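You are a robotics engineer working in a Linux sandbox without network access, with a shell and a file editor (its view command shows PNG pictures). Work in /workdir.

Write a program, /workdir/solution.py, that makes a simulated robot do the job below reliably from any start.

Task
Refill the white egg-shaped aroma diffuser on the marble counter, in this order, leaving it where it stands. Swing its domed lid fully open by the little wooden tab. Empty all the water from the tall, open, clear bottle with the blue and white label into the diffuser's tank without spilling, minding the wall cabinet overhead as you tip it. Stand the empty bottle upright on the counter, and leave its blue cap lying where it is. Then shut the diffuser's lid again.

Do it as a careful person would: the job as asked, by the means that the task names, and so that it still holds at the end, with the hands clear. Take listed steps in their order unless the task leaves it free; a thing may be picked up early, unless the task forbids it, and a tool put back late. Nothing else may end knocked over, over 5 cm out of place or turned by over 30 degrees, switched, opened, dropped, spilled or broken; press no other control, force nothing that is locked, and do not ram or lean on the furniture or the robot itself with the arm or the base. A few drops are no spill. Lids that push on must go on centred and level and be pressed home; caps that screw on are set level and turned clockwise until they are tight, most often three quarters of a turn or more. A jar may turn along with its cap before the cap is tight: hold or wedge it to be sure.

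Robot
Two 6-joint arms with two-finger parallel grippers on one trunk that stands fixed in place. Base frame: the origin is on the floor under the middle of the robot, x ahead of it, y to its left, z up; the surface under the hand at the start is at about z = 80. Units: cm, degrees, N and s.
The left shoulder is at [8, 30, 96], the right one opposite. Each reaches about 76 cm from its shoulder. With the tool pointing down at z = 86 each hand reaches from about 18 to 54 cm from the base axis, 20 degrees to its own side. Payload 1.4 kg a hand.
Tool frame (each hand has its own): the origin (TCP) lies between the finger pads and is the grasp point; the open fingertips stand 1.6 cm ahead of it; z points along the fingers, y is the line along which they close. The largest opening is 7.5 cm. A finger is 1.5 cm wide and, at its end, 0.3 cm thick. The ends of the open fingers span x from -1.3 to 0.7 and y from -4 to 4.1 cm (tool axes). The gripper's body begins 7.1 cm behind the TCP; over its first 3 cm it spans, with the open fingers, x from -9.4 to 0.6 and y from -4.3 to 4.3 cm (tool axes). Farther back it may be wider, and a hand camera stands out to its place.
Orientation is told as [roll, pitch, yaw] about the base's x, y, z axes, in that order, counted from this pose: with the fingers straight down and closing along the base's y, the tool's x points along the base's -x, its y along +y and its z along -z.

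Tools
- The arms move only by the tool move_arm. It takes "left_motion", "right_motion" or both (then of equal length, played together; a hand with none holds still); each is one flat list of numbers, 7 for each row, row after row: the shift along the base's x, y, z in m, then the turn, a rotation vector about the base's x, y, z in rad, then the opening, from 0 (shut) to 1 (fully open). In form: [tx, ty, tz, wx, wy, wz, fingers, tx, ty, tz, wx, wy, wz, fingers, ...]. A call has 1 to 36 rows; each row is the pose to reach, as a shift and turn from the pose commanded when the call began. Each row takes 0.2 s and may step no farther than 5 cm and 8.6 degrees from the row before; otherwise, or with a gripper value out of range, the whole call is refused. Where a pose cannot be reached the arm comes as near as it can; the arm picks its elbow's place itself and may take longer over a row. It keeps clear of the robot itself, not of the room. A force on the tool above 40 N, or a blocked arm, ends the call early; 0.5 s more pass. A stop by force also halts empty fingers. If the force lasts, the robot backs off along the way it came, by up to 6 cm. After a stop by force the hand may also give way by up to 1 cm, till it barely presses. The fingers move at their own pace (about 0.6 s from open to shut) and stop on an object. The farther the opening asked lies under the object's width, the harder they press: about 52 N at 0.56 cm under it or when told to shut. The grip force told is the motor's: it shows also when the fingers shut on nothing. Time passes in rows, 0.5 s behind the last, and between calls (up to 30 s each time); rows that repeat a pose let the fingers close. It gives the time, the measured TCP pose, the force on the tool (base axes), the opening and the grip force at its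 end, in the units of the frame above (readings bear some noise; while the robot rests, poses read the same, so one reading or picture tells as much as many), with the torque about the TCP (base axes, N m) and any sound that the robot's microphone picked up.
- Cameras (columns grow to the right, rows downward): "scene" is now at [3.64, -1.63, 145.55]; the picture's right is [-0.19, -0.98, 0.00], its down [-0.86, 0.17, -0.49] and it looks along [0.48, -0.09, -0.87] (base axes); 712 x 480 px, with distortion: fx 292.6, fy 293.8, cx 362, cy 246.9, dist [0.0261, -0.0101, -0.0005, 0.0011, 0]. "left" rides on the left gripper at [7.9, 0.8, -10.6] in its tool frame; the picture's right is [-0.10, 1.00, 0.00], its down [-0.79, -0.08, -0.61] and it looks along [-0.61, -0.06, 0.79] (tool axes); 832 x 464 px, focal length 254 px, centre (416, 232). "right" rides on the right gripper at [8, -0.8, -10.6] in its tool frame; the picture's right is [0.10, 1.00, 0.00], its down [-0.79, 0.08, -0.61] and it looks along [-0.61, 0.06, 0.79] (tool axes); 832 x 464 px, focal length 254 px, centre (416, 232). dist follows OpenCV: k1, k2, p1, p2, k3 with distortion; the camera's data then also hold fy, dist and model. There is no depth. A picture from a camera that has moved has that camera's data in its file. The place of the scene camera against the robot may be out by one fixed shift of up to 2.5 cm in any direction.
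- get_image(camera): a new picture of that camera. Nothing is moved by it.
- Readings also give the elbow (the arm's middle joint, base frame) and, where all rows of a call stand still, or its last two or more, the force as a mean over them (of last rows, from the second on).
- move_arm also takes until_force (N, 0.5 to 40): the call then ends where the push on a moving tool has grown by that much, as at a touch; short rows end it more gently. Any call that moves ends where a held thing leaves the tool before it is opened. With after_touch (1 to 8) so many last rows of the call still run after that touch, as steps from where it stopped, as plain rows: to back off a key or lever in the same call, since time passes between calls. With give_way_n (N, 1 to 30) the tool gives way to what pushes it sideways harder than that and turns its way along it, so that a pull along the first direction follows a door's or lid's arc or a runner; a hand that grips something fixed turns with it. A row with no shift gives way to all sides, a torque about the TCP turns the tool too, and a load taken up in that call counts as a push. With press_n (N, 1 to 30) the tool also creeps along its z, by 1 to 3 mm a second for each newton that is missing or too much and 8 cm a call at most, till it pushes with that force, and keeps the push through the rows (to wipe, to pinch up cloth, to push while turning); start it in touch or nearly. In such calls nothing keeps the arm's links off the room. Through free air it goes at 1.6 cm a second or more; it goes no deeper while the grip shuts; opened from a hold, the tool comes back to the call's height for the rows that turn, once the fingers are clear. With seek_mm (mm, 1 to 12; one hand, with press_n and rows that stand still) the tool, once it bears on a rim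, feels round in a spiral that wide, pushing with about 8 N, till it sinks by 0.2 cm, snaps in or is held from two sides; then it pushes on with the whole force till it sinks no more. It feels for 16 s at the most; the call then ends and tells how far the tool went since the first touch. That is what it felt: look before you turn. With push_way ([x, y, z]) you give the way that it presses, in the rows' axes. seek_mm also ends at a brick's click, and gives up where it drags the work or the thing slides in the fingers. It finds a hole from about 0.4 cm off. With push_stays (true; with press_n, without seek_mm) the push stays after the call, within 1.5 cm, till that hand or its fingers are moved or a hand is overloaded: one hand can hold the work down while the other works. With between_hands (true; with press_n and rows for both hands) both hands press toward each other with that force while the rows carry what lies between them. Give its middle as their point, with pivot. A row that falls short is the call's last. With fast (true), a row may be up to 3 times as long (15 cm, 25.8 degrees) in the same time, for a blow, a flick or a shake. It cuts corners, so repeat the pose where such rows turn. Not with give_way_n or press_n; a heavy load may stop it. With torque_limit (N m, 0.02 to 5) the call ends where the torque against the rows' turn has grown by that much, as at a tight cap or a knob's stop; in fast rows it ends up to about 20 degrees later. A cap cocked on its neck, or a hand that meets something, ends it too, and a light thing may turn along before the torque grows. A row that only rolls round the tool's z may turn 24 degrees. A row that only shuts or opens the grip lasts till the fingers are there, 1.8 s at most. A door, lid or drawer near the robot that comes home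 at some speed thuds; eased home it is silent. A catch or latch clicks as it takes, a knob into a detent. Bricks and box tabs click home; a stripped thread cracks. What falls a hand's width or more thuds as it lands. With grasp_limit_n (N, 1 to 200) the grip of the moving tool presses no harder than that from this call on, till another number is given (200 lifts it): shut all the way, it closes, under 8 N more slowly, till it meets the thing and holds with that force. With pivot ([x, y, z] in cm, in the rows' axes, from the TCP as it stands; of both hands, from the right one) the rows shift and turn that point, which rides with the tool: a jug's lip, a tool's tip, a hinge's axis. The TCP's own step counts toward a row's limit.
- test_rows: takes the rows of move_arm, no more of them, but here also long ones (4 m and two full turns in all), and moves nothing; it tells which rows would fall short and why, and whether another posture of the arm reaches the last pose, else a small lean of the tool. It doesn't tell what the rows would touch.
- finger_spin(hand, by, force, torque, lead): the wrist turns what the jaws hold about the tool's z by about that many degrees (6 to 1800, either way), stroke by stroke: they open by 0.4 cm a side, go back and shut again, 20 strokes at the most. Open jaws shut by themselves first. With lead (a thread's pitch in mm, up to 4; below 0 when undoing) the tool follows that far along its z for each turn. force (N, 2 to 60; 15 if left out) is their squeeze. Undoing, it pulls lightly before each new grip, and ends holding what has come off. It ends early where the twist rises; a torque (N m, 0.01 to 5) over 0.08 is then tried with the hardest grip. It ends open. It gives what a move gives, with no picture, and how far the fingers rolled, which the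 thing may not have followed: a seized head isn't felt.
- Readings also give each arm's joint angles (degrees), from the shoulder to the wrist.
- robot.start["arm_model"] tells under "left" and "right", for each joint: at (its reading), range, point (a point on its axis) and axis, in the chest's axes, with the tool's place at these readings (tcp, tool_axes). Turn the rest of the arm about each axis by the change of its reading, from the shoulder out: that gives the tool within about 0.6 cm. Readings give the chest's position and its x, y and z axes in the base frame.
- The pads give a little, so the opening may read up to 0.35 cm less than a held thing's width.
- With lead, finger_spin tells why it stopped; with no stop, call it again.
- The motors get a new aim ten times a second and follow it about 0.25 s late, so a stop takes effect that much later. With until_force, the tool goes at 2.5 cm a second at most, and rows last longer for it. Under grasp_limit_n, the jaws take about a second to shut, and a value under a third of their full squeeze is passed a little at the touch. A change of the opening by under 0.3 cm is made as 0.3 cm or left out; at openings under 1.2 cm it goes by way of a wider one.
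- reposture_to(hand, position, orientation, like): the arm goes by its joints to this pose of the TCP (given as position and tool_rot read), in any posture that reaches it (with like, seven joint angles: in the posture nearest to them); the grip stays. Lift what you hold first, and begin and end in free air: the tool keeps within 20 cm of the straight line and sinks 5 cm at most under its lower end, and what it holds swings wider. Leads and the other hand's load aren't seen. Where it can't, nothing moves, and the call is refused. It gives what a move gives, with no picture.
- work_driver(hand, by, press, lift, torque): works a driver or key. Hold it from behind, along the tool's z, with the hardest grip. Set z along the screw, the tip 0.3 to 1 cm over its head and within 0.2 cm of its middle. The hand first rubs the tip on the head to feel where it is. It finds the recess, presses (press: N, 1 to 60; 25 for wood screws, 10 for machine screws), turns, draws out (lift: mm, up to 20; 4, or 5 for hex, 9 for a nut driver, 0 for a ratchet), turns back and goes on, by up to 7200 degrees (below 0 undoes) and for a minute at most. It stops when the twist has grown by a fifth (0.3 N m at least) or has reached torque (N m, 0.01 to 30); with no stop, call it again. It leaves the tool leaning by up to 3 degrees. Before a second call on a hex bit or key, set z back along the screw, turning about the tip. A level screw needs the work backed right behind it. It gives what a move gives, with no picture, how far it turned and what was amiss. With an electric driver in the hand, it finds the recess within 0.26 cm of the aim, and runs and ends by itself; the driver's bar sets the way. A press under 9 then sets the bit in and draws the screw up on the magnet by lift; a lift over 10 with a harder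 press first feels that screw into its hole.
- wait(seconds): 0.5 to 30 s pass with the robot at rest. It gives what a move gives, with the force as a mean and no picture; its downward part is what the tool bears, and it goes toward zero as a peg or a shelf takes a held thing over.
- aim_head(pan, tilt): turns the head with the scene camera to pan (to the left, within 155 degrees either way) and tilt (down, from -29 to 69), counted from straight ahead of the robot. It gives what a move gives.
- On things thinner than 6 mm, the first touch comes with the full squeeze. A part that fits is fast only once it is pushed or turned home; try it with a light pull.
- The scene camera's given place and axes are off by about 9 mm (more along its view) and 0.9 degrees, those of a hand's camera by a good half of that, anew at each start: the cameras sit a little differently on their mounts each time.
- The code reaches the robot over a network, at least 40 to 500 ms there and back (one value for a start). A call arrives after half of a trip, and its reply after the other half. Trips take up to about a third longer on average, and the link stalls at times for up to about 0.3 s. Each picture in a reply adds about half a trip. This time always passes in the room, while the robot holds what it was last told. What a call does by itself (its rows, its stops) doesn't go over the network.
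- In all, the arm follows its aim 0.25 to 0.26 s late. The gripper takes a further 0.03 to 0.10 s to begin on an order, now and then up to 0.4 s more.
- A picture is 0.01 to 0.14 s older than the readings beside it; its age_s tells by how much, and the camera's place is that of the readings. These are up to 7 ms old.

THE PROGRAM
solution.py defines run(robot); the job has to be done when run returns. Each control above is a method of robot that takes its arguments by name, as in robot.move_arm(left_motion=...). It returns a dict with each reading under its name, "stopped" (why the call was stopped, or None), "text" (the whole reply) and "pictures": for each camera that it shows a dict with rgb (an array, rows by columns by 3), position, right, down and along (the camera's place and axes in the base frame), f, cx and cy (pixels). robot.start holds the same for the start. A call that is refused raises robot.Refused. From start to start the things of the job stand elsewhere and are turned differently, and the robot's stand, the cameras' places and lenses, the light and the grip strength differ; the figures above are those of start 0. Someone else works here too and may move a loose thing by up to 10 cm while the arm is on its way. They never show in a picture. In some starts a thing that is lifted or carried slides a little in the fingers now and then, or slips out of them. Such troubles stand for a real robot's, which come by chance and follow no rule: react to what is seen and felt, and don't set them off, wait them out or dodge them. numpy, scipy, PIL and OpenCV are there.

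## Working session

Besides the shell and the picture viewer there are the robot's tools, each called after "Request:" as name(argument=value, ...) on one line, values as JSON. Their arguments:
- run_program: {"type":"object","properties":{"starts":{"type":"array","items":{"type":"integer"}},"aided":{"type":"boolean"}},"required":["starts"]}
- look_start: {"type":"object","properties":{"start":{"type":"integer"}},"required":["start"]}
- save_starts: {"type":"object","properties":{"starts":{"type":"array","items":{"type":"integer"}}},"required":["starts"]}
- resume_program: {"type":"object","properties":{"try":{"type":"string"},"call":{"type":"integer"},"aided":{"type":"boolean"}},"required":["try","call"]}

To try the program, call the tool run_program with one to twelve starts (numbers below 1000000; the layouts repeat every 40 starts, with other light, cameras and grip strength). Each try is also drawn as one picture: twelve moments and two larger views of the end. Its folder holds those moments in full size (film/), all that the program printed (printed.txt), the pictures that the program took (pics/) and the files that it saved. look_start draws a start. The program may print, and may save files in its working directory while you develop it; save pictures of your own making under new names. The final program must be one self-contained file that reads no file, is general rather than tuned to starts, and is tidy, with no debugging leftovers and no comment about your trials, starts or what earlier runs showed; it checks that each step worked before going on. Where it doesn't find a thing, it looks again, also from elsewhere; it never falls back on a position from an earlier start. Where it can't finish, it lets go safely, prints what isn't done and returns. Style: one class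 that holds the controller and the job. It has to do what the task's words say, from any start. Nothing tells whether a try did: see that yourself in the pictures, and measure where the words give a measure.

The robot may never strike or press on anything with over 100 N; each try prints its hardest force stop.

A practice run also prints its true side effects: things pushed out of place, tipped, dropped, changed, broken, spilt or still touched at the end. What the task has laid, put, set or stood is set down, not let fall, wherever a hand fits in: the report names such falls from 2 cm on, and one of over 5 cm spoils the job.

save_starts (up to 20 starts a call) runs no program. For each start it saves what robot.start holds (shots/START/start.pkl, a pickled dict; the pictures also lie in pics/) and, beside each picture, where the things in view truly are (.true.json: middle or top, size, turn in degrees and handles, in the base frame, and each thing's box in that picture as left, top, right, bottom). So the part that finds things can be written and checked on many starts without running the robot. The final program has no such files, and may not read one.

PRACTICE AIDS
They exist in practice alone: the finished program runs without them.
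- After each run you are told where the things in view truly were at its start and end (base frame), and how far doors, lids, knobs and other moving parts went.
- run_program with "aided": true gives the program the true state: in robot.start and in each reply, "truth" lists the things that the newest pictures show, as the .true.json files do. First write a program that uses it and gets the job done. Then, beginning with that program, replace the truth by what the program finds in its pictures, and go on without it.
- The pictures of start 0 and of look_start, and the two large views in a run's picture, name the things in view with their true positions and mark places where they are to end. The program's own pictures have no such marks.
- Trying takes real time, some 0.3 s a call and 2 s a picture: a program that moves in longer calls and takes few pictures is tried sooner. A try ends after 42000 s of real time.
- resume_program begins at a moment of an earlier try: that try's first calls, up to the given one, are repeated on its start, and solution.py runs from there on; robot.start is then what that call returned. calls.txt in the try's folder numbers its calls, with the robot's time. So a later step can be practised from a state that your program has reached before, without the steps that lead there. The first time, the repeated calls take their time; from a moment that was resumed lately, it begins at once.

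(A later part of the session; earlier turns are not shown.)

```bash
cd /workdir && cat src/10_vision.py src/20_motion.py
```

```text
    # ------------------------------------------------------------------ what is known

    def start_filter(self):
        """Lay out the state with the spread of each entry."""
        spreads = {"head": [1.6] * 3 + [0.6 * DEG] * 3, "wall": [5.0], "lid": [0.1 * DEG],
                   "diffuser": [3, 3, 0.1, 0.8 * DEG, 0.8 * DEG, 0.3], "bottle": [3, 3, 0.03, 0.003, 0.003]}
        for hand in HANDS:
            spreads[hand + " joints"] = np.radians([0.7, 1, 1, 2.5, 2, 2.5])
            spreads[hand + " base"] = [1.3] * 3 + [0.7 * DEG] * 2
            spreads[hand + " rest"] = [0.12] * 3 + [0.2 * DEG] * 3
            spreads[hand + " mount"] = [0.4] * 3 + [0.3 * DEG] * 3
        ends = np.cumsum([len(s) for s in spreads.values()])
        self.part = {name: slice(end - len(s), end) for (name, s), end in zip(spreads.items(), ends)}
        self.spread = np.concatenate(list(spreads.values()))
        self.state = np.zeros(len(self.spread))
        self.cov = np.diag(self.spread ** 2)
        for hand in HANDS:
            # However the joints are off, the fingertips stay within millimetres of their reading.
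            slope = self.slopes(lambda x: self.tool(hand, x)[0], self.entries(self.arm_parts(hand)))
            gain = self.cov @ slope.T @ np.linalg.inv(slope @ self.cov @ slope.T + 0.5 ** 2 * np.eye(3))
            self.cov -= gain @ slope @ self.cov

    @staticmethod
    def arm_parts(hand):
        return [hand + " joints", hand + " base", hand + " rest"]

    def entries(self, names):
        return np.concatenate([np.arange(len(self.state))[self.part[name]] for name in names])

    def get(self, name, x=None):
        return (self.state if x is None else x)[self.part[name]]

    def reset(self, name, value, spread):
        """Forget a part of the state and start it anew."""
        part = self.part[name]
        self.state[part] = value
        self.cov[part, :] = self.cov[:, part] = 0
        self.cov[part, part] = np.diag(np.square(spread, dtype=float))

    def loosen(self, name, spread):
        """Allow for a part of the state having changed."""
        self.cov[self.part[name], self.part[name]] += np.diag(np.square(spread, dtype=float))

    def slopes(self, function, entries, x=None):
        x = self.state if x is None else x
        here = function(x)
        slope = np.zeros((len(here), len(x)))
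        for k in entries:
            nudged = x.copy()
            nudged[k] += 1e-4
            slope[:, k] = (function(nudged) - here) * 1e4
        return slope

    def arm(self, hand, q, x=None):
        """Where the arm truly is at the joint readings q."""
        base, rest = self.get(hand + " base", x), self.get(hand + " rest", x)
        arm, lean = forward(hand, q + self.get(hand + " joints", x)), tilted(base[3:])
        for name in ("shoulder", "elbow", "wrist", "knuckle", "tcp"):
            setattr(arm, name, (getattr(arm, name) - ARM_BASE[hand]) @ lean.T + ARM_BASE[hand] + base[:3] + rest[:3])
        arm.axes = turn(rest[3:]) @ lean @ arm.axes
        return arm

    def tool(self, hand, x=None):
        arm = self.arm(hand, self.joints[hand], x)
        return arm.tcp, arm.axes

    def solve(self, hand, tcp, axes):
        """The joint readings at which the tool truly has these poses."""
        base, rest = self.get(hand + " base"), self.get(hand + " rest")
        lean = tilted(base[3:])
        tcp = (tcp - ARM_BASE[hand] - base[:3] - rest[:3]) @ lean + ARM_BASE[hand]
        return inverse(hand, tcp, (turn(rest[3:]) @ lean).T @ axes) - self.get(hand + " joints")

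    def diffuser(self, x=None):
        d = self.get("diffuser", x)
        return d[:3] + COUNTER * UP, tilted(d[3:5]) @ about(2, d[5])

    def lid(self, x=None, angle=None):
        """The frame in which the lid's shape is that of the shut lid."""
        origin, axes = self.diffuser(x)
        swung = axes @ about(1, -(self.get("lid", x)[0] if angle is None else np.asarray(angle)))
        return origin + axes @ HINGE - swung @ HINGE, swung

    def bottle_in_hand(self, x=None):
        b = self.get("bottle", x)
        return b[:3], self.grip_axes @ tilted(b[3:])

    def bottle(self, x=None):
        """The middle of the bottle's foot, and its axes."""
        if self.holder is None:
            b = self.get("bottle", x)
            return b[:3] + COUNTER * UP, tilted(b[3:])
        tcp, axes = self.tool(self.holder, x)
        foot, held = self.bottle_in_hand(x)
        return tcp + axes @ foot, axes @ held

    # ------------------------------------------------------------------ pictures

    def view(self, camera, picture=None):
        """A new picture, as channels in which light and colour cast are mere offsets."""
        picture = picture or self.robot.get_image(camera=camera)["pictures"][camera]
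        rgb = cv2.GaussianBlur(np.asarray(picture["rgb"], np.float32), (0, 0), 0.7)
        logs = np.log(rgb + 12)
        return SimpleNamespace(
            camera=camera, picture=picture, grey=rgb.mean(2), light=np.log(rgb.mean(2) + 12),
            warmth=logs[..., 0] - logs[..., 2], green=logs[..., 1] - logs[..., 0])

    def camera_pose(self, view, x=None):
        if view.camera == "scene":
            p, error = view.picture, self.get("head", x)
            return p["position"] + error[:3], np.column_stack([p["right"], p["down"], p["along"]]) @ turn(error[3:])
        tcp, axes = self.tool(view.camera, x)
        error = self.get(view.camera + " mount", x)
        return tcp + axes @ (CAMERA_PLACE[view.camera] + error[:3]), axes @ turn(error[3:]) @ CAMERA_AXES[view.camera]

    @staticmethod
    def project(view, pose, points):
        p = view.picture
        local = (points - pose[0]) @ pose[1]
        depth = np.maximum(local[..., 2], 0.5)
        x, y = local[..., 0] / depth, local[..., 1] / depth
        if "dist" in p:
            k1, k2, p1, p2, k3 = p["dist"]
            rr = np.minimum(x * x + y * y, 3.0)
            gain = 1 + rr * (k1 + rr * (k2 + rr * k3))
            x, y = (x * gain + 2 * p1 * x * y + p2 * (rr + 2 * x * x), y * gain + p1 * (rr + 2 * y * y) + 2 * p2 * x * y)
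        return np.stack([p["f"] * x + p["cx"], p.get("fy", p["f"]) * y + p["cy"]], -1)

    @staticmethod
    def sample(channel, pixels):
        return map_coordinates(channel, [pixels[..., 1], pixels[..., 0]], order=1, mode="nearest")

    @staticmethod
    def in_picture(view, pixels, border=3):
        rows, columns = view.grey.shape
        return ((pixels >= border) & (pixels < [columns - border, rows - border])).all(-1)

    @staticmethod
    def depth_inside(corners, pixels):
        """How far pixels lie inside the convex hull of some corners."""
        hull = cv2.convexHull(np.clip(corners, -5000, 5000).astype(np.float32))[:, 0].astype(float)
        along = unit(np.roll(hull, -1, 0) - hull)
        offset = pixels[:, None] - hull
        return (along[:, 0] * offset[..., 1] - along[:, 1] * offset[..., 0]).min(1)

    def frames(self, view, x=None):
        """The pose of each thing that has outlines."""
        frames = {"diffuser": self.diffuser(x), "lid": self.lid(x), "bottle": self.bottle(x),
                  "wall": (np.array([self.get("wall", x)[0], 0, COUNTER]), np.eye(3))}
        if view.camera != "scene":
            frames["fingers"] = self.tool(view.camera, x)
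        return frames

    def silhouette(self, view, pose, frame, corners, spacing):
        """Points and directions, in a thing's own frame, round the outline of a convex part of it."""
        world = corners @ frame[1].T + frame[0]
        if ((world - pose[0]) @ pose[1][:, 2]).min() < 1:
            return np.zeros((0, 3)), np.zeros((0, 3))
        pixels = self.project(view, pose, world).astype(np.float32)
        first = cv2.convexHull(pixels, returnPoints=False).ravel()
        second = np.roll(first, -1)
        lengths = np.linalg.norm(pixels[second] - pixels[first], axis=1)
        reach = np.r_[0, np.cumsum(lengths)]
        count = int(np.clip(reach[-1] / spacing, 8, 110))
        at = (np.arange(count) + 0.5) * reach[-1] / count
        k = np.searchsorted(reach, at) - 1
        step = corners[second[k]] - corners[first[k]]
        return corners[first[k]] + step * ((at - reach[k]) / lengths[k])[:, None], unit(step)

    def outlines(self, view, things, x=None):
        """The outline points that the picture should show of these things."""
        pose, frames, found = self.camera_pose(view, x), self.frames(view, x), []

        def pixels_of(frame, points):
            return self.project(view, pose, points @ frames[frame][1].T + frames[frame][0])

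        def add(name, frame, points, directions, kind, keep=True):
            keep = np.broadcast_to(keep, len(points))
            found.append((np.full(keep.sum(), name), np.full(keep.sum(), frame), points[keep], directions[keep],
                          np.broadcast_to(kind, len(points))[keep]))

        if "diffuser" in things:
            foot, body, dome = revolve(FOOT_PROFILE), revolve(BODY_PROFILE), revolve(DOME_PROFILE)
            tab = TAB_MIDDLE + TAB_HALF * np.array([[i, j, k] for i in (-1, 1) for j in (-1, 1) for k in (-1, 1)])
            hulls = {"foot": pixels_of("diffuser", foot), "body": pixels_of("diffuser", body),
                     "dome": pixels_of("lid", dome), "tab": pixels_of("lid", tab)}
            points, directions = self.silhouette(view, pose, frames["diffuser"], foot, 5)
            add("foot", "diffuser", points, directions, COOLER,
                self.depth_inside(hulls["body"], pixels_of("diffuser", points)) < -3)
            for name, other, frame, corners in (("body", "dome", "diffuser", body), ("dome", "body", "lid", dome)):
                points, directions = self.silhouette(view, pose, frames[frame], corners, 5)
                pixels = pixels_of(frame, points)
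                on_wood = self.depth_inside(hulls["foot"], pixels)
                add(name, frame, points, directions, np.where(on_wood > 0, WARMER, ANY_EDGE),
                    (np.abs(on_wood) > 2) & (self.depth_inside(hulls[other], pixels) < -1)
                    & (self.depth_inside(hulls["tab"], pixels) < -4))
            points, directions = self.silhouette(view, pose, frames["lid"], tab, 2.5)
            add("tab", "lid", points, directions, COOLER,
                self.depth_inside(hulls["foot"], pixels_of("lid", points))
                < np.maximum(self.depth_inside(hulls["body"], pixels_of("lid", points)), -2))
        if "bottle" in things:
            eye = (pose[0] - frames["bottle"][0]) @ frames["bottle"][1]
            for name, radius, height, kind in (("band", BOTTLE_RADIUS, BAND_LOW, COOLER),
                                               ("band", BOTTLE_RADIUS, BAND_HIGH, WARMER),
                                               ("line", BOTTLE_RADIUS, LABEL_TOP, BLUE_LINE),
                                               ("ring", NECK_RADIUS, NECK_RING, BLUE_LINE)):
                points = circle(radius, height, 24 if name == "ring" else 48)
                outward = unit(points * [1, 1, 0])
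                facing = (outward * unit(eye - points)).sum(1)
                seen = facing > 0.15 if name == "band" else (facing > 0.1) | (eye[2] > height + 3)
                add(name, "bottle", points, np.cross(UP, outward), kind, seen)
            label = np.vstack([circle(BOTTLE_RADIUS, BAND_LOW, 48), circle(BOTTLE_RADIUS, LABEL_TOP, 48)])
            points, directions = self.silhouette(view, pose, frames["bottle"], label, 6)
            add("label", "bottle", points, directions, ANY_EDGE, np.abs(directions[:, 2]) > 0.9)
        if "wall" in things:
            points = np.array([[0, y, TILE_HEIGHT] for y in np.arange(-40, 50, 2.5)])
            add("tiles", "wall", points, np.tile([0.0, 1, 0], (len(points), 1)), TILE_EDGE)
        if "fingers" in things and view.camera != "scene":
            at = np.r_[np.linspace(0.1, 0.9, 7), 1.5, 2.5, np.linspace(3.2, 3.85, 4), np.linspace(4.1, 4.9, 7)]
            at = at[at > 2] if self.width[view.camera] < 2.5 else at
            k = at.astype(int)
            for side in (1, -1):
                corners = (FINGER_OUTLINE + [0, self.width[view.camera] / 2, 0]) * [1, side, 1]
                step = corners[k + 1] - corners[k]
                add("fingers", "fingers", corners[k] + step * (at - k)[:, None], side * unit(step), BRIGHTER)
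        name, frame, point, direction, kind = (np.concatenate(column) for column in zip(*found))
        model = SimpleNamespace(name=name, frame=frame, point=point, direction=direction, kind=kind)
        keep = self.visible(view, pose, frames, model, x)
        return SimpleNamespace(**{key: value[keep] for key, value in vars(model).items()})

    @staticmethod
    def placed(frames, model, ahead=0.0):
        world = model.point + ahead * model.direction
        for name, (origin, axes) in frames.items():
            mine = model.frame == name
            world[mine] = world[mine] @ axes.T + origin
        return world

    def visible(self, view, pose, frames, model, x):
        """Which outline points neither a thing nor an arm hides."""
        world = self.placed(frames, model)
        pixels = self.project(view, pose, world)
        keep = ((world - pose[0]) @ pose[1][:, 2] > 2) & self.in_picture(view, pixels, -40)
        distance = np.linalg.norm(pose[0] - world, axis=1)
        sight = unit(pose[0] - world)
        steps = np.minimum(np.r_[0.4, 0.8, 1.4, np.arange(2.2, 70, 1.6)], distance[:, None])
        ray = world[:, None] + steps[..., None] * sight[:, None]
        local = {name: (ray - origin) @ axes for name, (origin, axes) in frames.items()}
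        for frame, profile in (("diffuser", BODY_PROFILE), ("diffuser", FOOT_PROFILE), ("lid", DOME_PROFILE)):
            keep &= profile_distance(profile, local[frame]).min(1) > -0.12
        keep &= (profile_distance(BOTTLE_PROFILE, local["bottle"]).min(1) > 0.2) | (model.frame == "bottle")
        for hand in HANDS:
            if hand == view.camera:
                tcp, axes = frames["fingers"]
                for corners in [PALM_HULL] + [(FINGER_HULL + [0, self.width[hand] / 2, 0]) * [1, s, 1] for s in (1, -1)]:
                    inside = self.depth_inside(self.project(view, pose, corners @ axes.T + tcp), pixels)
                    keep &= (inside < -4) | (model.frame == "fingers") | ((world - tcp) @ axes[:, 0] > 1.5)
            else:
                centres, radii = self.spheres(self.arm(hand, self.joints[hand], x), self.width[hand])
                offset = centres - world[:, None]
                along = np.clip((offset * sight[:, None]).sum(-1), 0, distance[:, None])
                miss = np.linalg.norm(offset - along[..., None] * sight[:, None], axis=-1)
                keep &= (miss > radii).all(1) | (model.frame == "fingers")
        return keep

    def drawn(self, view, model, x, ahead=0.0):
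        return self.project(view, self.camera_pose(view, x), self.placed(self.frames(view, x), model, ahead))

    def normals(self, view, model, x):
        pixels = self.drawn(view, model, x)
        along = unit(self.drawn(view, model, x, 0.02) - pixels)
        return pixels, np.column_stack([along[:, 1], -along[:, 0]])

    def find_edges(self, view, model, pixels, normals, reach):
        """For each outline point, how far along its normal its kind of edge lies, and whether there is one."""
        offsets = np.arange(-reach, reach + 0.01, 0.5)
        line = pixels[:, None] + normals[:, None] * offsets[:, None]

        def at(channel, shift):
            return self.sample(channel, line + shift * normals[:, None])

        warmer = at(view.warmth, 1.2) - at(view.warmth, -1.2)
        strength = np.choose(model.kind[:, None], [
            -warmer, warmer, (at(view.warmth, -3) + at(view.warmth, 3)) / 2 - at(view.warmth, 0),
            2 * np.abs(at(view.light, 1) - at(view.light, -1)) + np.abs(warmer),
            3 * np.abs(at(view.green, 1.2) - at(view.green, -1.2)),
            (at(view.grey, 1) - at(view.grey, -1)) / 150 * (at(view.grey, -3) < 110)])
        rows = np.arange(len(pixels))
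        best = np.clip(np.argmax(strength * (1 - 0.3 * (offsets / reach) ** 2), 1), 1, len(offsets) - 2)
        before, peak, after = (strength[rows, best + k] for k in (-1, 0, 1))
        curve = np.minimum(before - 2 * peak + after, -1e-6)
        shift = offsets[best] + 0.5 * np.clip(0.5 * (before - after) / curve, -1, 1)
        found = (peak > np.where(model.kind == BLUE_LINE, 0.08, 0.13)) & (peak >= 0.97 * np.maximum(before, after))
        return shift, found & self.in_picture(view, line[rows, best])

    def rough_fit(self, view, things, entries):
        """Search the filter's widest doubts for the state whose coloured outlines fall on coloured edges."""
        model = self.outlines(view, things)
        use = model.kind <= BLUE_LINE
        if use.sum() < 10:
            return self.state.copy()
        model = SimpleNamespace(**{key: value[use] for key, value in vars(model).items()})
        pixels, normals = self.normals(view, model, self.state)
        values, vectors = np.linalg.eigh(self.cov)
        root = vectors * np.sqrt(np.maximum(values, 0))
        slope = self.slopes(lambda x: self.drawn(view, model, x).ravel(), entries) @ root
        _, sizes, modes = np.linalg.svd(slope, full_matrices=False)
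        sizes, modes = sizes[:8] / math.sqrt(len(pixels)), modes[:8]
        moves, sign = slope @ modes.T, np.where(model.kind == COOLER, -1, 1)
        rows, columns = view.grey.shape
        best = np.zeros((1, len(modes)))
        for blur, width in ((5.0, 60.0), (3.5, 8.0), (2.0, 3.5), (1.5, 2.0)):
            smooth = cv2.GaussianBlur(view.warmth, (0, 0), blur)
            across, down = (cv2.Sobel(smooth, -1, i, 1 - i) * blur / 3.2 for i in (1, 0))
            valley = (cv2.GaussianBlur(view.warmth, (0, 0), 2.5 * blur) - smooth) * blur
            tries = best[self.random.integers(len(best), size=2000)]
            tries = tries + self.random.normal(size=tries.shape) * np.minimum(1.3, width / sizes)
            tries[:len(best)] = best
            at = np.rint(pixels + (tries @ moves.T).reshape(len(tries), -1, 2)).astype(int)
            u, v = np.clip(at[..., 0], 0, columns - 1), np.clip(at[..., 1], 0, rows - 1)
            strength = np.where(model.kind == BLUE_LINE, valley[v, u],
                                sign * (across[v, u] * normals[:, 0] + down[v, u] * normals[:, 1]))
            score = (np.clip(strength, -0.15, 0.4) * self.in_picture(view, at)).sum(1) - 0.25 * (tries ** 2).sum(1)
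            best = tries[np.argsort(-score)[:12]]
        return self.state + root @ modes.T @ best[0]

    def fit(self, view, things, needed=()):
        """Fit the outlines of some things to a picture, and tell what share of each outline was found.

        The filter takes the result only if the things that are needed were found.
        """
        if view.camera == "scene":
            names = ["head"]
        else:
            names = self.arm_parts(view.camera) + [view.camera + " mount"]
            self.age_rest(view.camera)
            things = tuple(things) + ("fingers",)
        if self.holder not in (None, view.camera) and "bottle" in things:
            names += self.arm_parts(self.holder)
            self.age_rest(self.holder)
        names += [name for name in ("diffuser", "bottle", "wall") if name in things] + ["lid"]
        entries = self.entries(names)
        x, information = self.rough_fit(view, things, entries), np.linalg.inv(self.cov)
        unsure = view.camera != "scene" and np.diag(self.cov)[self.part[view.camera + " mount"]][1] > 0.04
        for reach in (6, 6, 5, 4, 3, 2.5, 2.5):
            model = self.outlines(view, things, x)
            pixels, normals = self.normals(view, model, x)
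            shift, found = self.find_edges(view, model, pixels, normals, reach)
            scale = np.full(len(shift), reach / 3.5)
            if unsure and reach > 4:
                fingers = model.kind == BRIGHTER
                far_shift, far_found = self.find_edges(view, model, pixels, normals, 20)
                shift[fingers], found[fingers], scale[fingers] = far_shift[fingers], far_found[fingers], 6
            slope = self.slopes(lambda y: (self.drawn(view, model, y) * normals).sum(1), entries, x)
            trust = found / np.where(model.kind == ANY_EDGE, 2.2, 1.2) ** 2
            step = np.zeros(len(x))
            for _ in range(4):
                weight = trust / (1 + ((shift - slope @ step) / scale) ** 2)
                total = information + slope.T @ (slope * weight[:, None])
                step = np.linalg.solve(total, slope.T @ (weight * shift) - information @ (x - self.state))
            x = x + step
        good, shown = found & (np.abs(shift - slope @ step) < 1.3), self.in_picture(view, pixels)
        result = SimpleNamespace(state=x, model=model, good=good, shown=shown, share={}, count={})
        groups = {"diffuser": np.isin(model.name, ("foot", "body", "dome", "tab")), "bottle": model.frame == "bottle"}
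        groups.update({name: model.name == name for name in ("tab", "foot", "dome", "band", "ring", "tiles", "fingers")})
        for name, mine in groups.items():
            result.count[name] = int((good & mine).sum())
            clear = mine & shown & ((model.kind != ANY_EDGE) | good | (name == "dome"))
            result.share[name] = result.count[name] / max(clear.sum(), 1)
        result.ok = all(result.share[name] > 0.55 and result.count[name] >= (6 if name == "tab" else 20) for name in needed)
        if result.ok:
            self.state, self.cov = x, np.linalg.inv(total)
        return result

    def age_rest(self, hand):
        """What the arm's model leaves unexplained holds only near the posture where it was seen."""
        keep = math.exp(-np.sum(((self.joints[hand] - self.pictured_at[hand]) / (40 * DEG)) ** 2)) * 0.95
        part = self.part[hand + " rest"]
        self.state[part] *= keep
        self.cov[part, :] *= keep
        self.cov[:, part] *= keep
        self.loosen(hand + " rest", self.spread[part] * math.sqrt(1 - keep ** 2))
        self.pictured_at[hand] = self.joints[hand].copy()

    # ------------------------------------------------------------------ searching the counter

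    def search_counter(self, view, score):
        """The place on the counter that scores best; score gets a function that reads rings round each place."""
        pose = self.camera_pose(view)
        places = np.stack(np.meshgrid(np.arange(20, 82, 0.6), np.arange(-48, 30, 0.6)), -1).reshape(-1, 2)
        facing = np.arctan2(*(pose[0][:2] - places).T[::-1])

        def ring(channel, radius, height, span=65, count=9):
            a = facing[:, None] + np.radians(np.linspace(-span, span, count))
            points = np.stack([places[:, :1] + radius * np.cos(a), places[:, 1:] + radius * np.sin(a),
                               np.full(a.shape, COUNTER + height)], -1)
            return self.sample(channel, self.project(view, pose, points))

        scores = score(ring)
        return places[np.argmax(scores)], scores.max()

    def search_diffuser(self, view):
        """Look for a wooden band under a plain white body."""
        def score(ring):
            wood = ring(view.warmth, 6.0, 2.4, 80, 11)
            white = [ring(view.warmth, r, z) for r, z in ((5.5, 5.5), (5.2, 8.3), (3.0, 12.5))]
            light = np.hstack([ring(view.light, r, z) for r, z in ((5.5, 5.5), (5.2, 8.3), (3.0, 12.5))])
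            inner = np.clip(wood - ring(view.warmth, 5.4, 5.8, 60, 11), 0, 0.7).mean(1)
            outer = np.clip(wood - ring(view.warmth, 7.6, 0, 80, 11), 0, 0.7).mean(1)
            neutral = np.median(view.warmth[view.light > np.median(view.light)])
            plain = np.clip(np.abs(np.hstack(white) - neutral), 0, 0.5).mean(1)
            dark = np.clip(np.median(view.light) - light, 0, 0.5).mean(1)
            return np.minimum(inner, outer) + 0.5 * (inner + outer) - plain - dark
        return self.search_counter(view, score)

    def search_bottle(self, view):
        """Look for a blue band, a blue line and a blue ring over one another."""
        valley = cv2.GaussianBlur(view.warmth, (0, 0), 3.0) - view.warmth

        def score(ring):
            band = ring(view.warmth, BOTTLE_RADIUS, (BAND_LOW + BAND_HIGH) / 2)
            above, below = ring(view.warmth, BOTTLE_RADIUS, 6.5), ring(view.warmth, BOTTLE_RADIUS + 1, 0)
            stripe = np.clip(np.minimum(above, below) - band, 0, 0.5).mean(1)
            line = np.clip(ring(valley, BOTTLE_RADIUS, LABEL_TOP, 165, 12), -0.1, 0.15).mean(1)
            neck = np.clip(ring(valley, NECK_RADIUS, NECK_RING, 165, 12), -0.1, 0.3).mean(1)
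            return stripe + line + 1.5 * neck
        return self.search_counter(view, score)

    def tab_strength(self, view, origins, axes):
        """How much the picture shows a small wooden patch where each of these lid frames has its tab."""
        pose = self.camera_pose(view)
        offsets = np.array([[0.3, 0, 0], [0.3, 0.6, 0], [0.3, -0.6, 0]])
        world = origins[..., None, :] + np.einsum("...ij,kj->...ki", axes, TAB_MIDDLE + offsets)
        pixels = self.project(view, pose, world)
        size = view.picture["f"] * 2.3 / np.linalg.norm(world[:, 0] - pose[0], axis=1)
        around = self.sample(view.warmth, pixels[:, :1] + size[:, None, None] * circle(1, 0, 12)[:, :2])
        patch = self.sample(view.warmth, pixels).mean(1)
        return (patch - np.sort(around, 1)[:, -4]) * self.in_picture(view, pixels[:, 0])

    def search_tab(self, view):
        """Which way the tab points, the lid being shut."""
        yaws = np.radians(np.arange(-180, 180, 2.0))
        strength = self.tab_strength(view, np.tile(self.diffuser()[0], (len(yaws), 1)), about(2, yaws))
        return yaws[np.argmax(strength)], strength.max()

    def search_wall(self, view):
        """How far ahead the green tiles stand."""
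        pose, xs = self.camera_pose(view), np.arange(55, 105, 0.4)

        def row(dx, height):
            points = np.stack(np.broadcast_arrays(xs[:, None] + dx, np.arange(-30, 30, 2.0), COUNTER + height), -1)
            return self.sample(view.green, self.project(view, pose, points))

        score = (np.median(row(0, TILE_HEIGHT - 1) - row(0, TILE_HEIGHT + 1), 1)
                 + np.median(row(0, 1.5) - row(-1.5, 0), 1))
        return xs[np.argmax(score)], score.max()

    # ------------------------------------------------------------------ moving

    def read(self, reply):
        for hand in HANDS:
            axes = Rotation.from_euler("xyz", reply[hand + "_tool_rot"], degrees=True).as_matrix() @ TOOL_DOWN
            told = np.radians(np.delete(reply[hand + "_joint angles"], 2))
            exact = inverse(hand, np.array(reply[hand + "_position"]), axes)
            self.joints[hand] = exact if np.abs(exact - told).max() < 0.25 * DEG else told
            self.width[hand] = reply[hand + "_gripper_width"]
            self.force[hand] = np.array(reply[hand + "_contact_force"])

    @staticmethod
    def spheres(arm, width):
        """Centres and radii of balls that together hold the arm and its hand."""
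        half = width / 2
        hand = [(-4.4, 0, z, 3.1) for z in (-10.5, -13.5, -16.5)] + [(8.6, 0, -11.3, 2.4), (4.5, 0, -11.3, 1.0), (1, 0, -11.3, 1.0)]
        hand += [(x, y, -7.0, 1.8) for x in (-7.8, -4.3, -0.7) for y in (-3.2, 0, 3.2)]
        finger = [(0, 0.1, 1.0, 0.75), (-0.3, 0.2, -0.3, 0.95), (-0.2, 0.4, -1.9, 1.0), (-1.9, 0.3, -1.9, 1.0),
                  (-0.3, 0.9, -3.7, 1.3), (-3.2, 0.6, -3.7, 1.4), (-0.4, 1.4, -5.5, 1.5), (-4.2, 1.4, -5.5, 1.6),
                  (-7.7, 1.3, -5.5, 1.7)]
        hand = np.array(hand + [(x, side * (y + half), z, r) for x, y, z, r in finger for side in (1, -1)])
        centres = [arm.tcp[..., None, :] + np.einsum("...ij,kj->...ki", arm.axes, hand[:, :3])]
        links = [(arm.knuckle + 4.5 * arm.motor, 3.5), (arm.knuckle + 7.5 * arm.motor, 3.8),
                 (arm.wrist + 2 * arm.motor, 4.3), ((arm.wrist + arm.knuckle) / 2 + 2 * arm.motor, 3.5), (arm.elbow, 6.5)]
        links += [(arm.elbow + (arm.wrist - arm.elbow) * t + 2.5 * (1 - t) * UP, 4.6) for t in (0.25, 0.45, 0.65, 0.85)]
        centres.append(np.stack([centre for centre, _ in links], -2))
        return np.concatenate(centres, -2), np.r_[hand[:, 3], [radius for _, radius in links]]
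```

```bash
cd /workdir && cat dev/off.py dev/o1.py dev/kin.py mont.py tab.py
```

```text
import sys,pickle,json,time; sys.path.insert(0,'/workdir/dev'); sys.path.insert(0,'/workdir')
from core import *
from mont import mont
np.set_printoptions(precision=2,suppress=True,linewidth=170)
def truth(s):
    T={}
    for c in ['scene','left','right']:
        for t in json.load(open(f'/workdir/shots/{s}/pics/000_{c}.true.json'))['things']: T.setdefault(t['name'],t)
    return T
def job(s):
    st=pickle.load(open(f'/workdir/shots/{s}/start.pkl','rb')); return DiffuserRefill(SimpleNamespace(start=st)),st
def overlay(j,v,r,sc=1):
    im=cv2.resize(np.ascontiguousarray(v.picture['rgb'][...,::-1]),None,fx=sc,fy=sc,interpolation=cv2.INTER_CUBIC)
    for u,g in zip(j.drawn(v,r.model,r.state),r.good): cv2.circle(im,tuple(((u+.5)*sc-.5).round().astype(int).tolist()),1,(0,255,0) if g else (0,0,255),-1)
    return im
def wrap(a): return (a+180)%360-180
from off import *
for s in range(40):
    j,st=job(s); T=truth(s); t0=time.time(); v=j.view('scene',st['pictures']['scene'])
    d,sd=j.search_diffuser(v); b,sb=j.search_bottle(v); w,sw=j.search_wall(v)
    j.reset('diffuser',[*d,0,0,0,0],[3,3,.1,.014,.014,.3]); j.reset('bottle',[*b,0,0,0],[3,3,.03,.003,.003]); j.reset('wall',w,[4])
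    y,sy=j.search_tab(v); j.state[j.part['diffuser']][5]=y
    r=j.fit(v,('diffuser','bottle','wall'))
    print(s,d-T['aroma diffuser']['centre'][:2],'%.2f'%sd,b-T['distilled water bottle']['centre'][:2],'%.2f'%sb,'w %.1f %.2f'%(w,sw),'tab %d %.2f'%(wrap(y/DEG-T['aroma diffuser']['yaw']+90),sy),'|',
      j.get('diffuser')[:2]-T['aroma diffuser']['centre'][:2],'%d'%wrap(j.get('diffuser')[5]/DEG-T['aroma diffuser']['yaw']+90),j.get('bottle')[:2]-T['distilled water bottle']['centre'][:2],np.array([r.share[k] for k in('diffuser','tab','bottle','tiles')]),'%.1fs'%(time.time()-t0))
import numpy as np, math, pickle
from scipy.spatial.transform import Rotation as Rot
R0=np.diag([-1.,1.,-1.])
def rpy2R(rpy): return Rot.from_euler('xyz',rpy,degrees=True).as_matrix()@R0
def R2rpy(R): return Rot.from_matrix(R@R0).as_euler('xyz',degrees=True)
def rx(a): c,s=math.cos(a),math.sin(a); return np.array([[1,0,0],[0,c,-s],[0,s,c]])
def ry(a): c,s=math.cos(a),math.sin(a); return np.array([[c,0,s],[0,1,0],[-s,0,c]])
def rz(a): c,s=math.cos(a),math.sin(a); return np.array([[c,-s,0],[s,c,0],[0,0,1]])
def toolR(az,down,roll=0):
    "tool z heading az, pitched down by `down`, rolled about z (deg); roll 0 has the camera below/behind"
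    return rz(math.radians(az))@ry(math.radians(down-90))@R0@rz(math.radians(roll))
class Dev:
    def __init__(s,robot):
        s.r=robot; s.last=robot.start; s.n=0
        s.cmd={h:[np.array(robot.start[h+'_position']),rpy2R(robot.start[h+'_tool_rot'])] for h in('left','right')}
        s.g={'left':1.,'right':1.}
        s.log=[]
    def pose(s,h): return np.array(s.last[h+'_position']),rpy2R(s.last[h+'_tool_rot'])
    def rec(s,tag,rep):
        if 'left_position' in rep: s.last=rep
        s.log.append((tag,rep,{h:[x.copy() for x in v] for h,v in s.cmd.items()}))
        return rep
    def path(s,h,poses,g=None,step=3.,astep=7.,hold=0,**kw):
        if g is not None: s.g[h]=g
        p0,Ra=s.cmd[h]; pts=[]
        for p,R in poses:
            p=np.array(p,float); w=Rot.from_matrix(R@Ra.T).as_rotvec()
            n=max(1,int(math.ceil(max(np.linalg.norm(p-p0)/step,np.degrees(np.linalg.norm(w))/astep))))
            for i in range(1,n+1): pts.append((p0+(p-p0)*i/n,Rot.from_rotvec(w*i/n).as_matrix()@Ra))
            p0,Ra=p,R
        pts+=[pts[-1]]*hold
        for k in range(0,len(pts),24):
            c=pts[k:k+24]; p0,Ra=s.cmd[h]; rows=[]
            for p,R in c: rows+=list((p-p0)/100)+list(Rot.from_matrix(R@Ra.T).as_rotvec())+[s.g[h]]
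            rep=s.r.move_arm(**{h+'_motion':[float(x) for x in rows]},**kw)
            s.cmd[h]=list(c[-1]); s.rec('move',rep)
            if rep['stopped']:
                print('STOP',rep['stopped']); s.cmd[h]=list(s.pose(h)); break
        return rep
    def go(s,h,p,R,**kw): return s.path(h,[(p,R)],**kw)
    def pic(s,c): return s.rec('pic',s.r.get_image(camera=c))
    def head(s,p,t): return s.rec('head',s.r.aim_head(pan=p,tilt=t))
    def save(s): pickle.dump(s.log,open('log.pkl','wb'))
L1,L2,L3,L4,OFF,BEND=26.4,25.22,7.4,16.62,4.4,math.radians(13.76)
LIM=np.radians([[-148,173],[-88,118],[2,175],[-88,88],[2,178],[-118,118]])
def ik(h,p,R):
    "reading-convention joint angles (deg), None when out of reach"
    sg=1 if h=='right' else -1
    W=np.array(p)-L4*R[:,2]-OFF*R[:,0]-[6,-30*sg,96]
    a=math.atan2(W[1],W[0]); Rl=rz(-a)@R; z=Rl[:,2]
    pit=math.atan2(z[0],z[2])%(2*math.pi); b=math.asin(z[1])
    u=math.hypot(W[0],W[1])-2-L3*math.sin(pit); v=W[2]-L3*math.cos(pit)
    c=(u*u+v*v-L1*L1-L2*L2)/(2*L1*L2)
    if abs(c)>1: return None
    e=math.acos(c); j2=math.atan2(u,v)-math.atan2(L2*math.sin(e),L1+L2*c); j3=e+BEND
    x0=np.array([math.cos(pit),0,-math.sin(pit)]); y0=np.cross(z,x0)
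    roll=math.atan2(Rl[:,0]@y0,Rl[:,0]@x0)
    return np.degrees([sg*a,j2,j3,pit-j2-j3,math.pi/2-sg*b,sg*roll])
def fk(h,q):
    sg=1 if h=='right' else -1
    a,j2,j3,j4,j5,j6=np.radians(q); A=rz(sg*a)
    p=np.array([2.,0,0])+L1*ry(j2)[:,2]+L2*ry(j2+j3-BEND)[:,2]+L3*ry(j2+j3+j4)[:,2]
    R=ry(j2+j3+j4)@rx(sg*(j5-math.pi/2))@rz(sg*j6)
    return A@(p+L4*R[:,2]+OFF*R[:,0])+[6,-30*sg,96],A@R
def okq(q,m=2): return q is not None and np.all(q>np.degrees(LIM[:,0])+m) and np.all(q<np.degrees(LIM[:,1])-m)
def jq(rep,h): return np.delete(np.array(rep[h+'_joint angles']),2)
import cv2,numpy as np,sys
def mont(files,cols,out,scale=1.0,labels=None):
    ims=[cv2.imread(f) if isinstance(f,str) else f for f in files]
    h=max(i.shape[0] for i in ims);w=max(i.shape[1] for i in ims)
    rows=(len(ims)+cols-1)//cols
    M=np.zeros((rows*h,cols*w,3),np.uint8)
    for k,i in enumerate(ims):
        i=i.copy()
        if labels: cv2.putText(i,str(labels[k]),(5,20),0,0.6,(0,255,255),2)
        M[k//cols*h:k//cols*h+i.shape[0],k%cols*w:k%cols*w+i.shape[1]]=i
    if scale!=1: M=cv2.resize(M,None,fx=scale,fy=scale,interpolation=cv2.INTER_AREA if scale<1 else cv2.INTER_CUBIC)
    cv2.imwrite(out,M)
import json,pickle,sys,glob,numpy as np
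for s in range(40):
    try: st=pickle.load(open(f'shots/{s}/start.pkl','rb'))
    except: continue
    T={}
    for c in ['scene','left','right']:
        for t in json.load(open(f'shots/{s}/pics/000_{c}.true.json'))['things']:
            T.setdefault(t['name'],t)
    d=T['aroma diffuser'];l=T['aroma diffuser lid'];b=T['distilled water bottle'];c=T.get('distilled water bottle cap',{})
    print(s,'D',d['centre'],d['size'],d['yaw'],'H',l['handles'][0],'P',l['pivot'],l['shut_open'],'B',b['centre'],b['size'],'cap',c.get('centre'),st['head pan, tilt'],st['right_position'])
```

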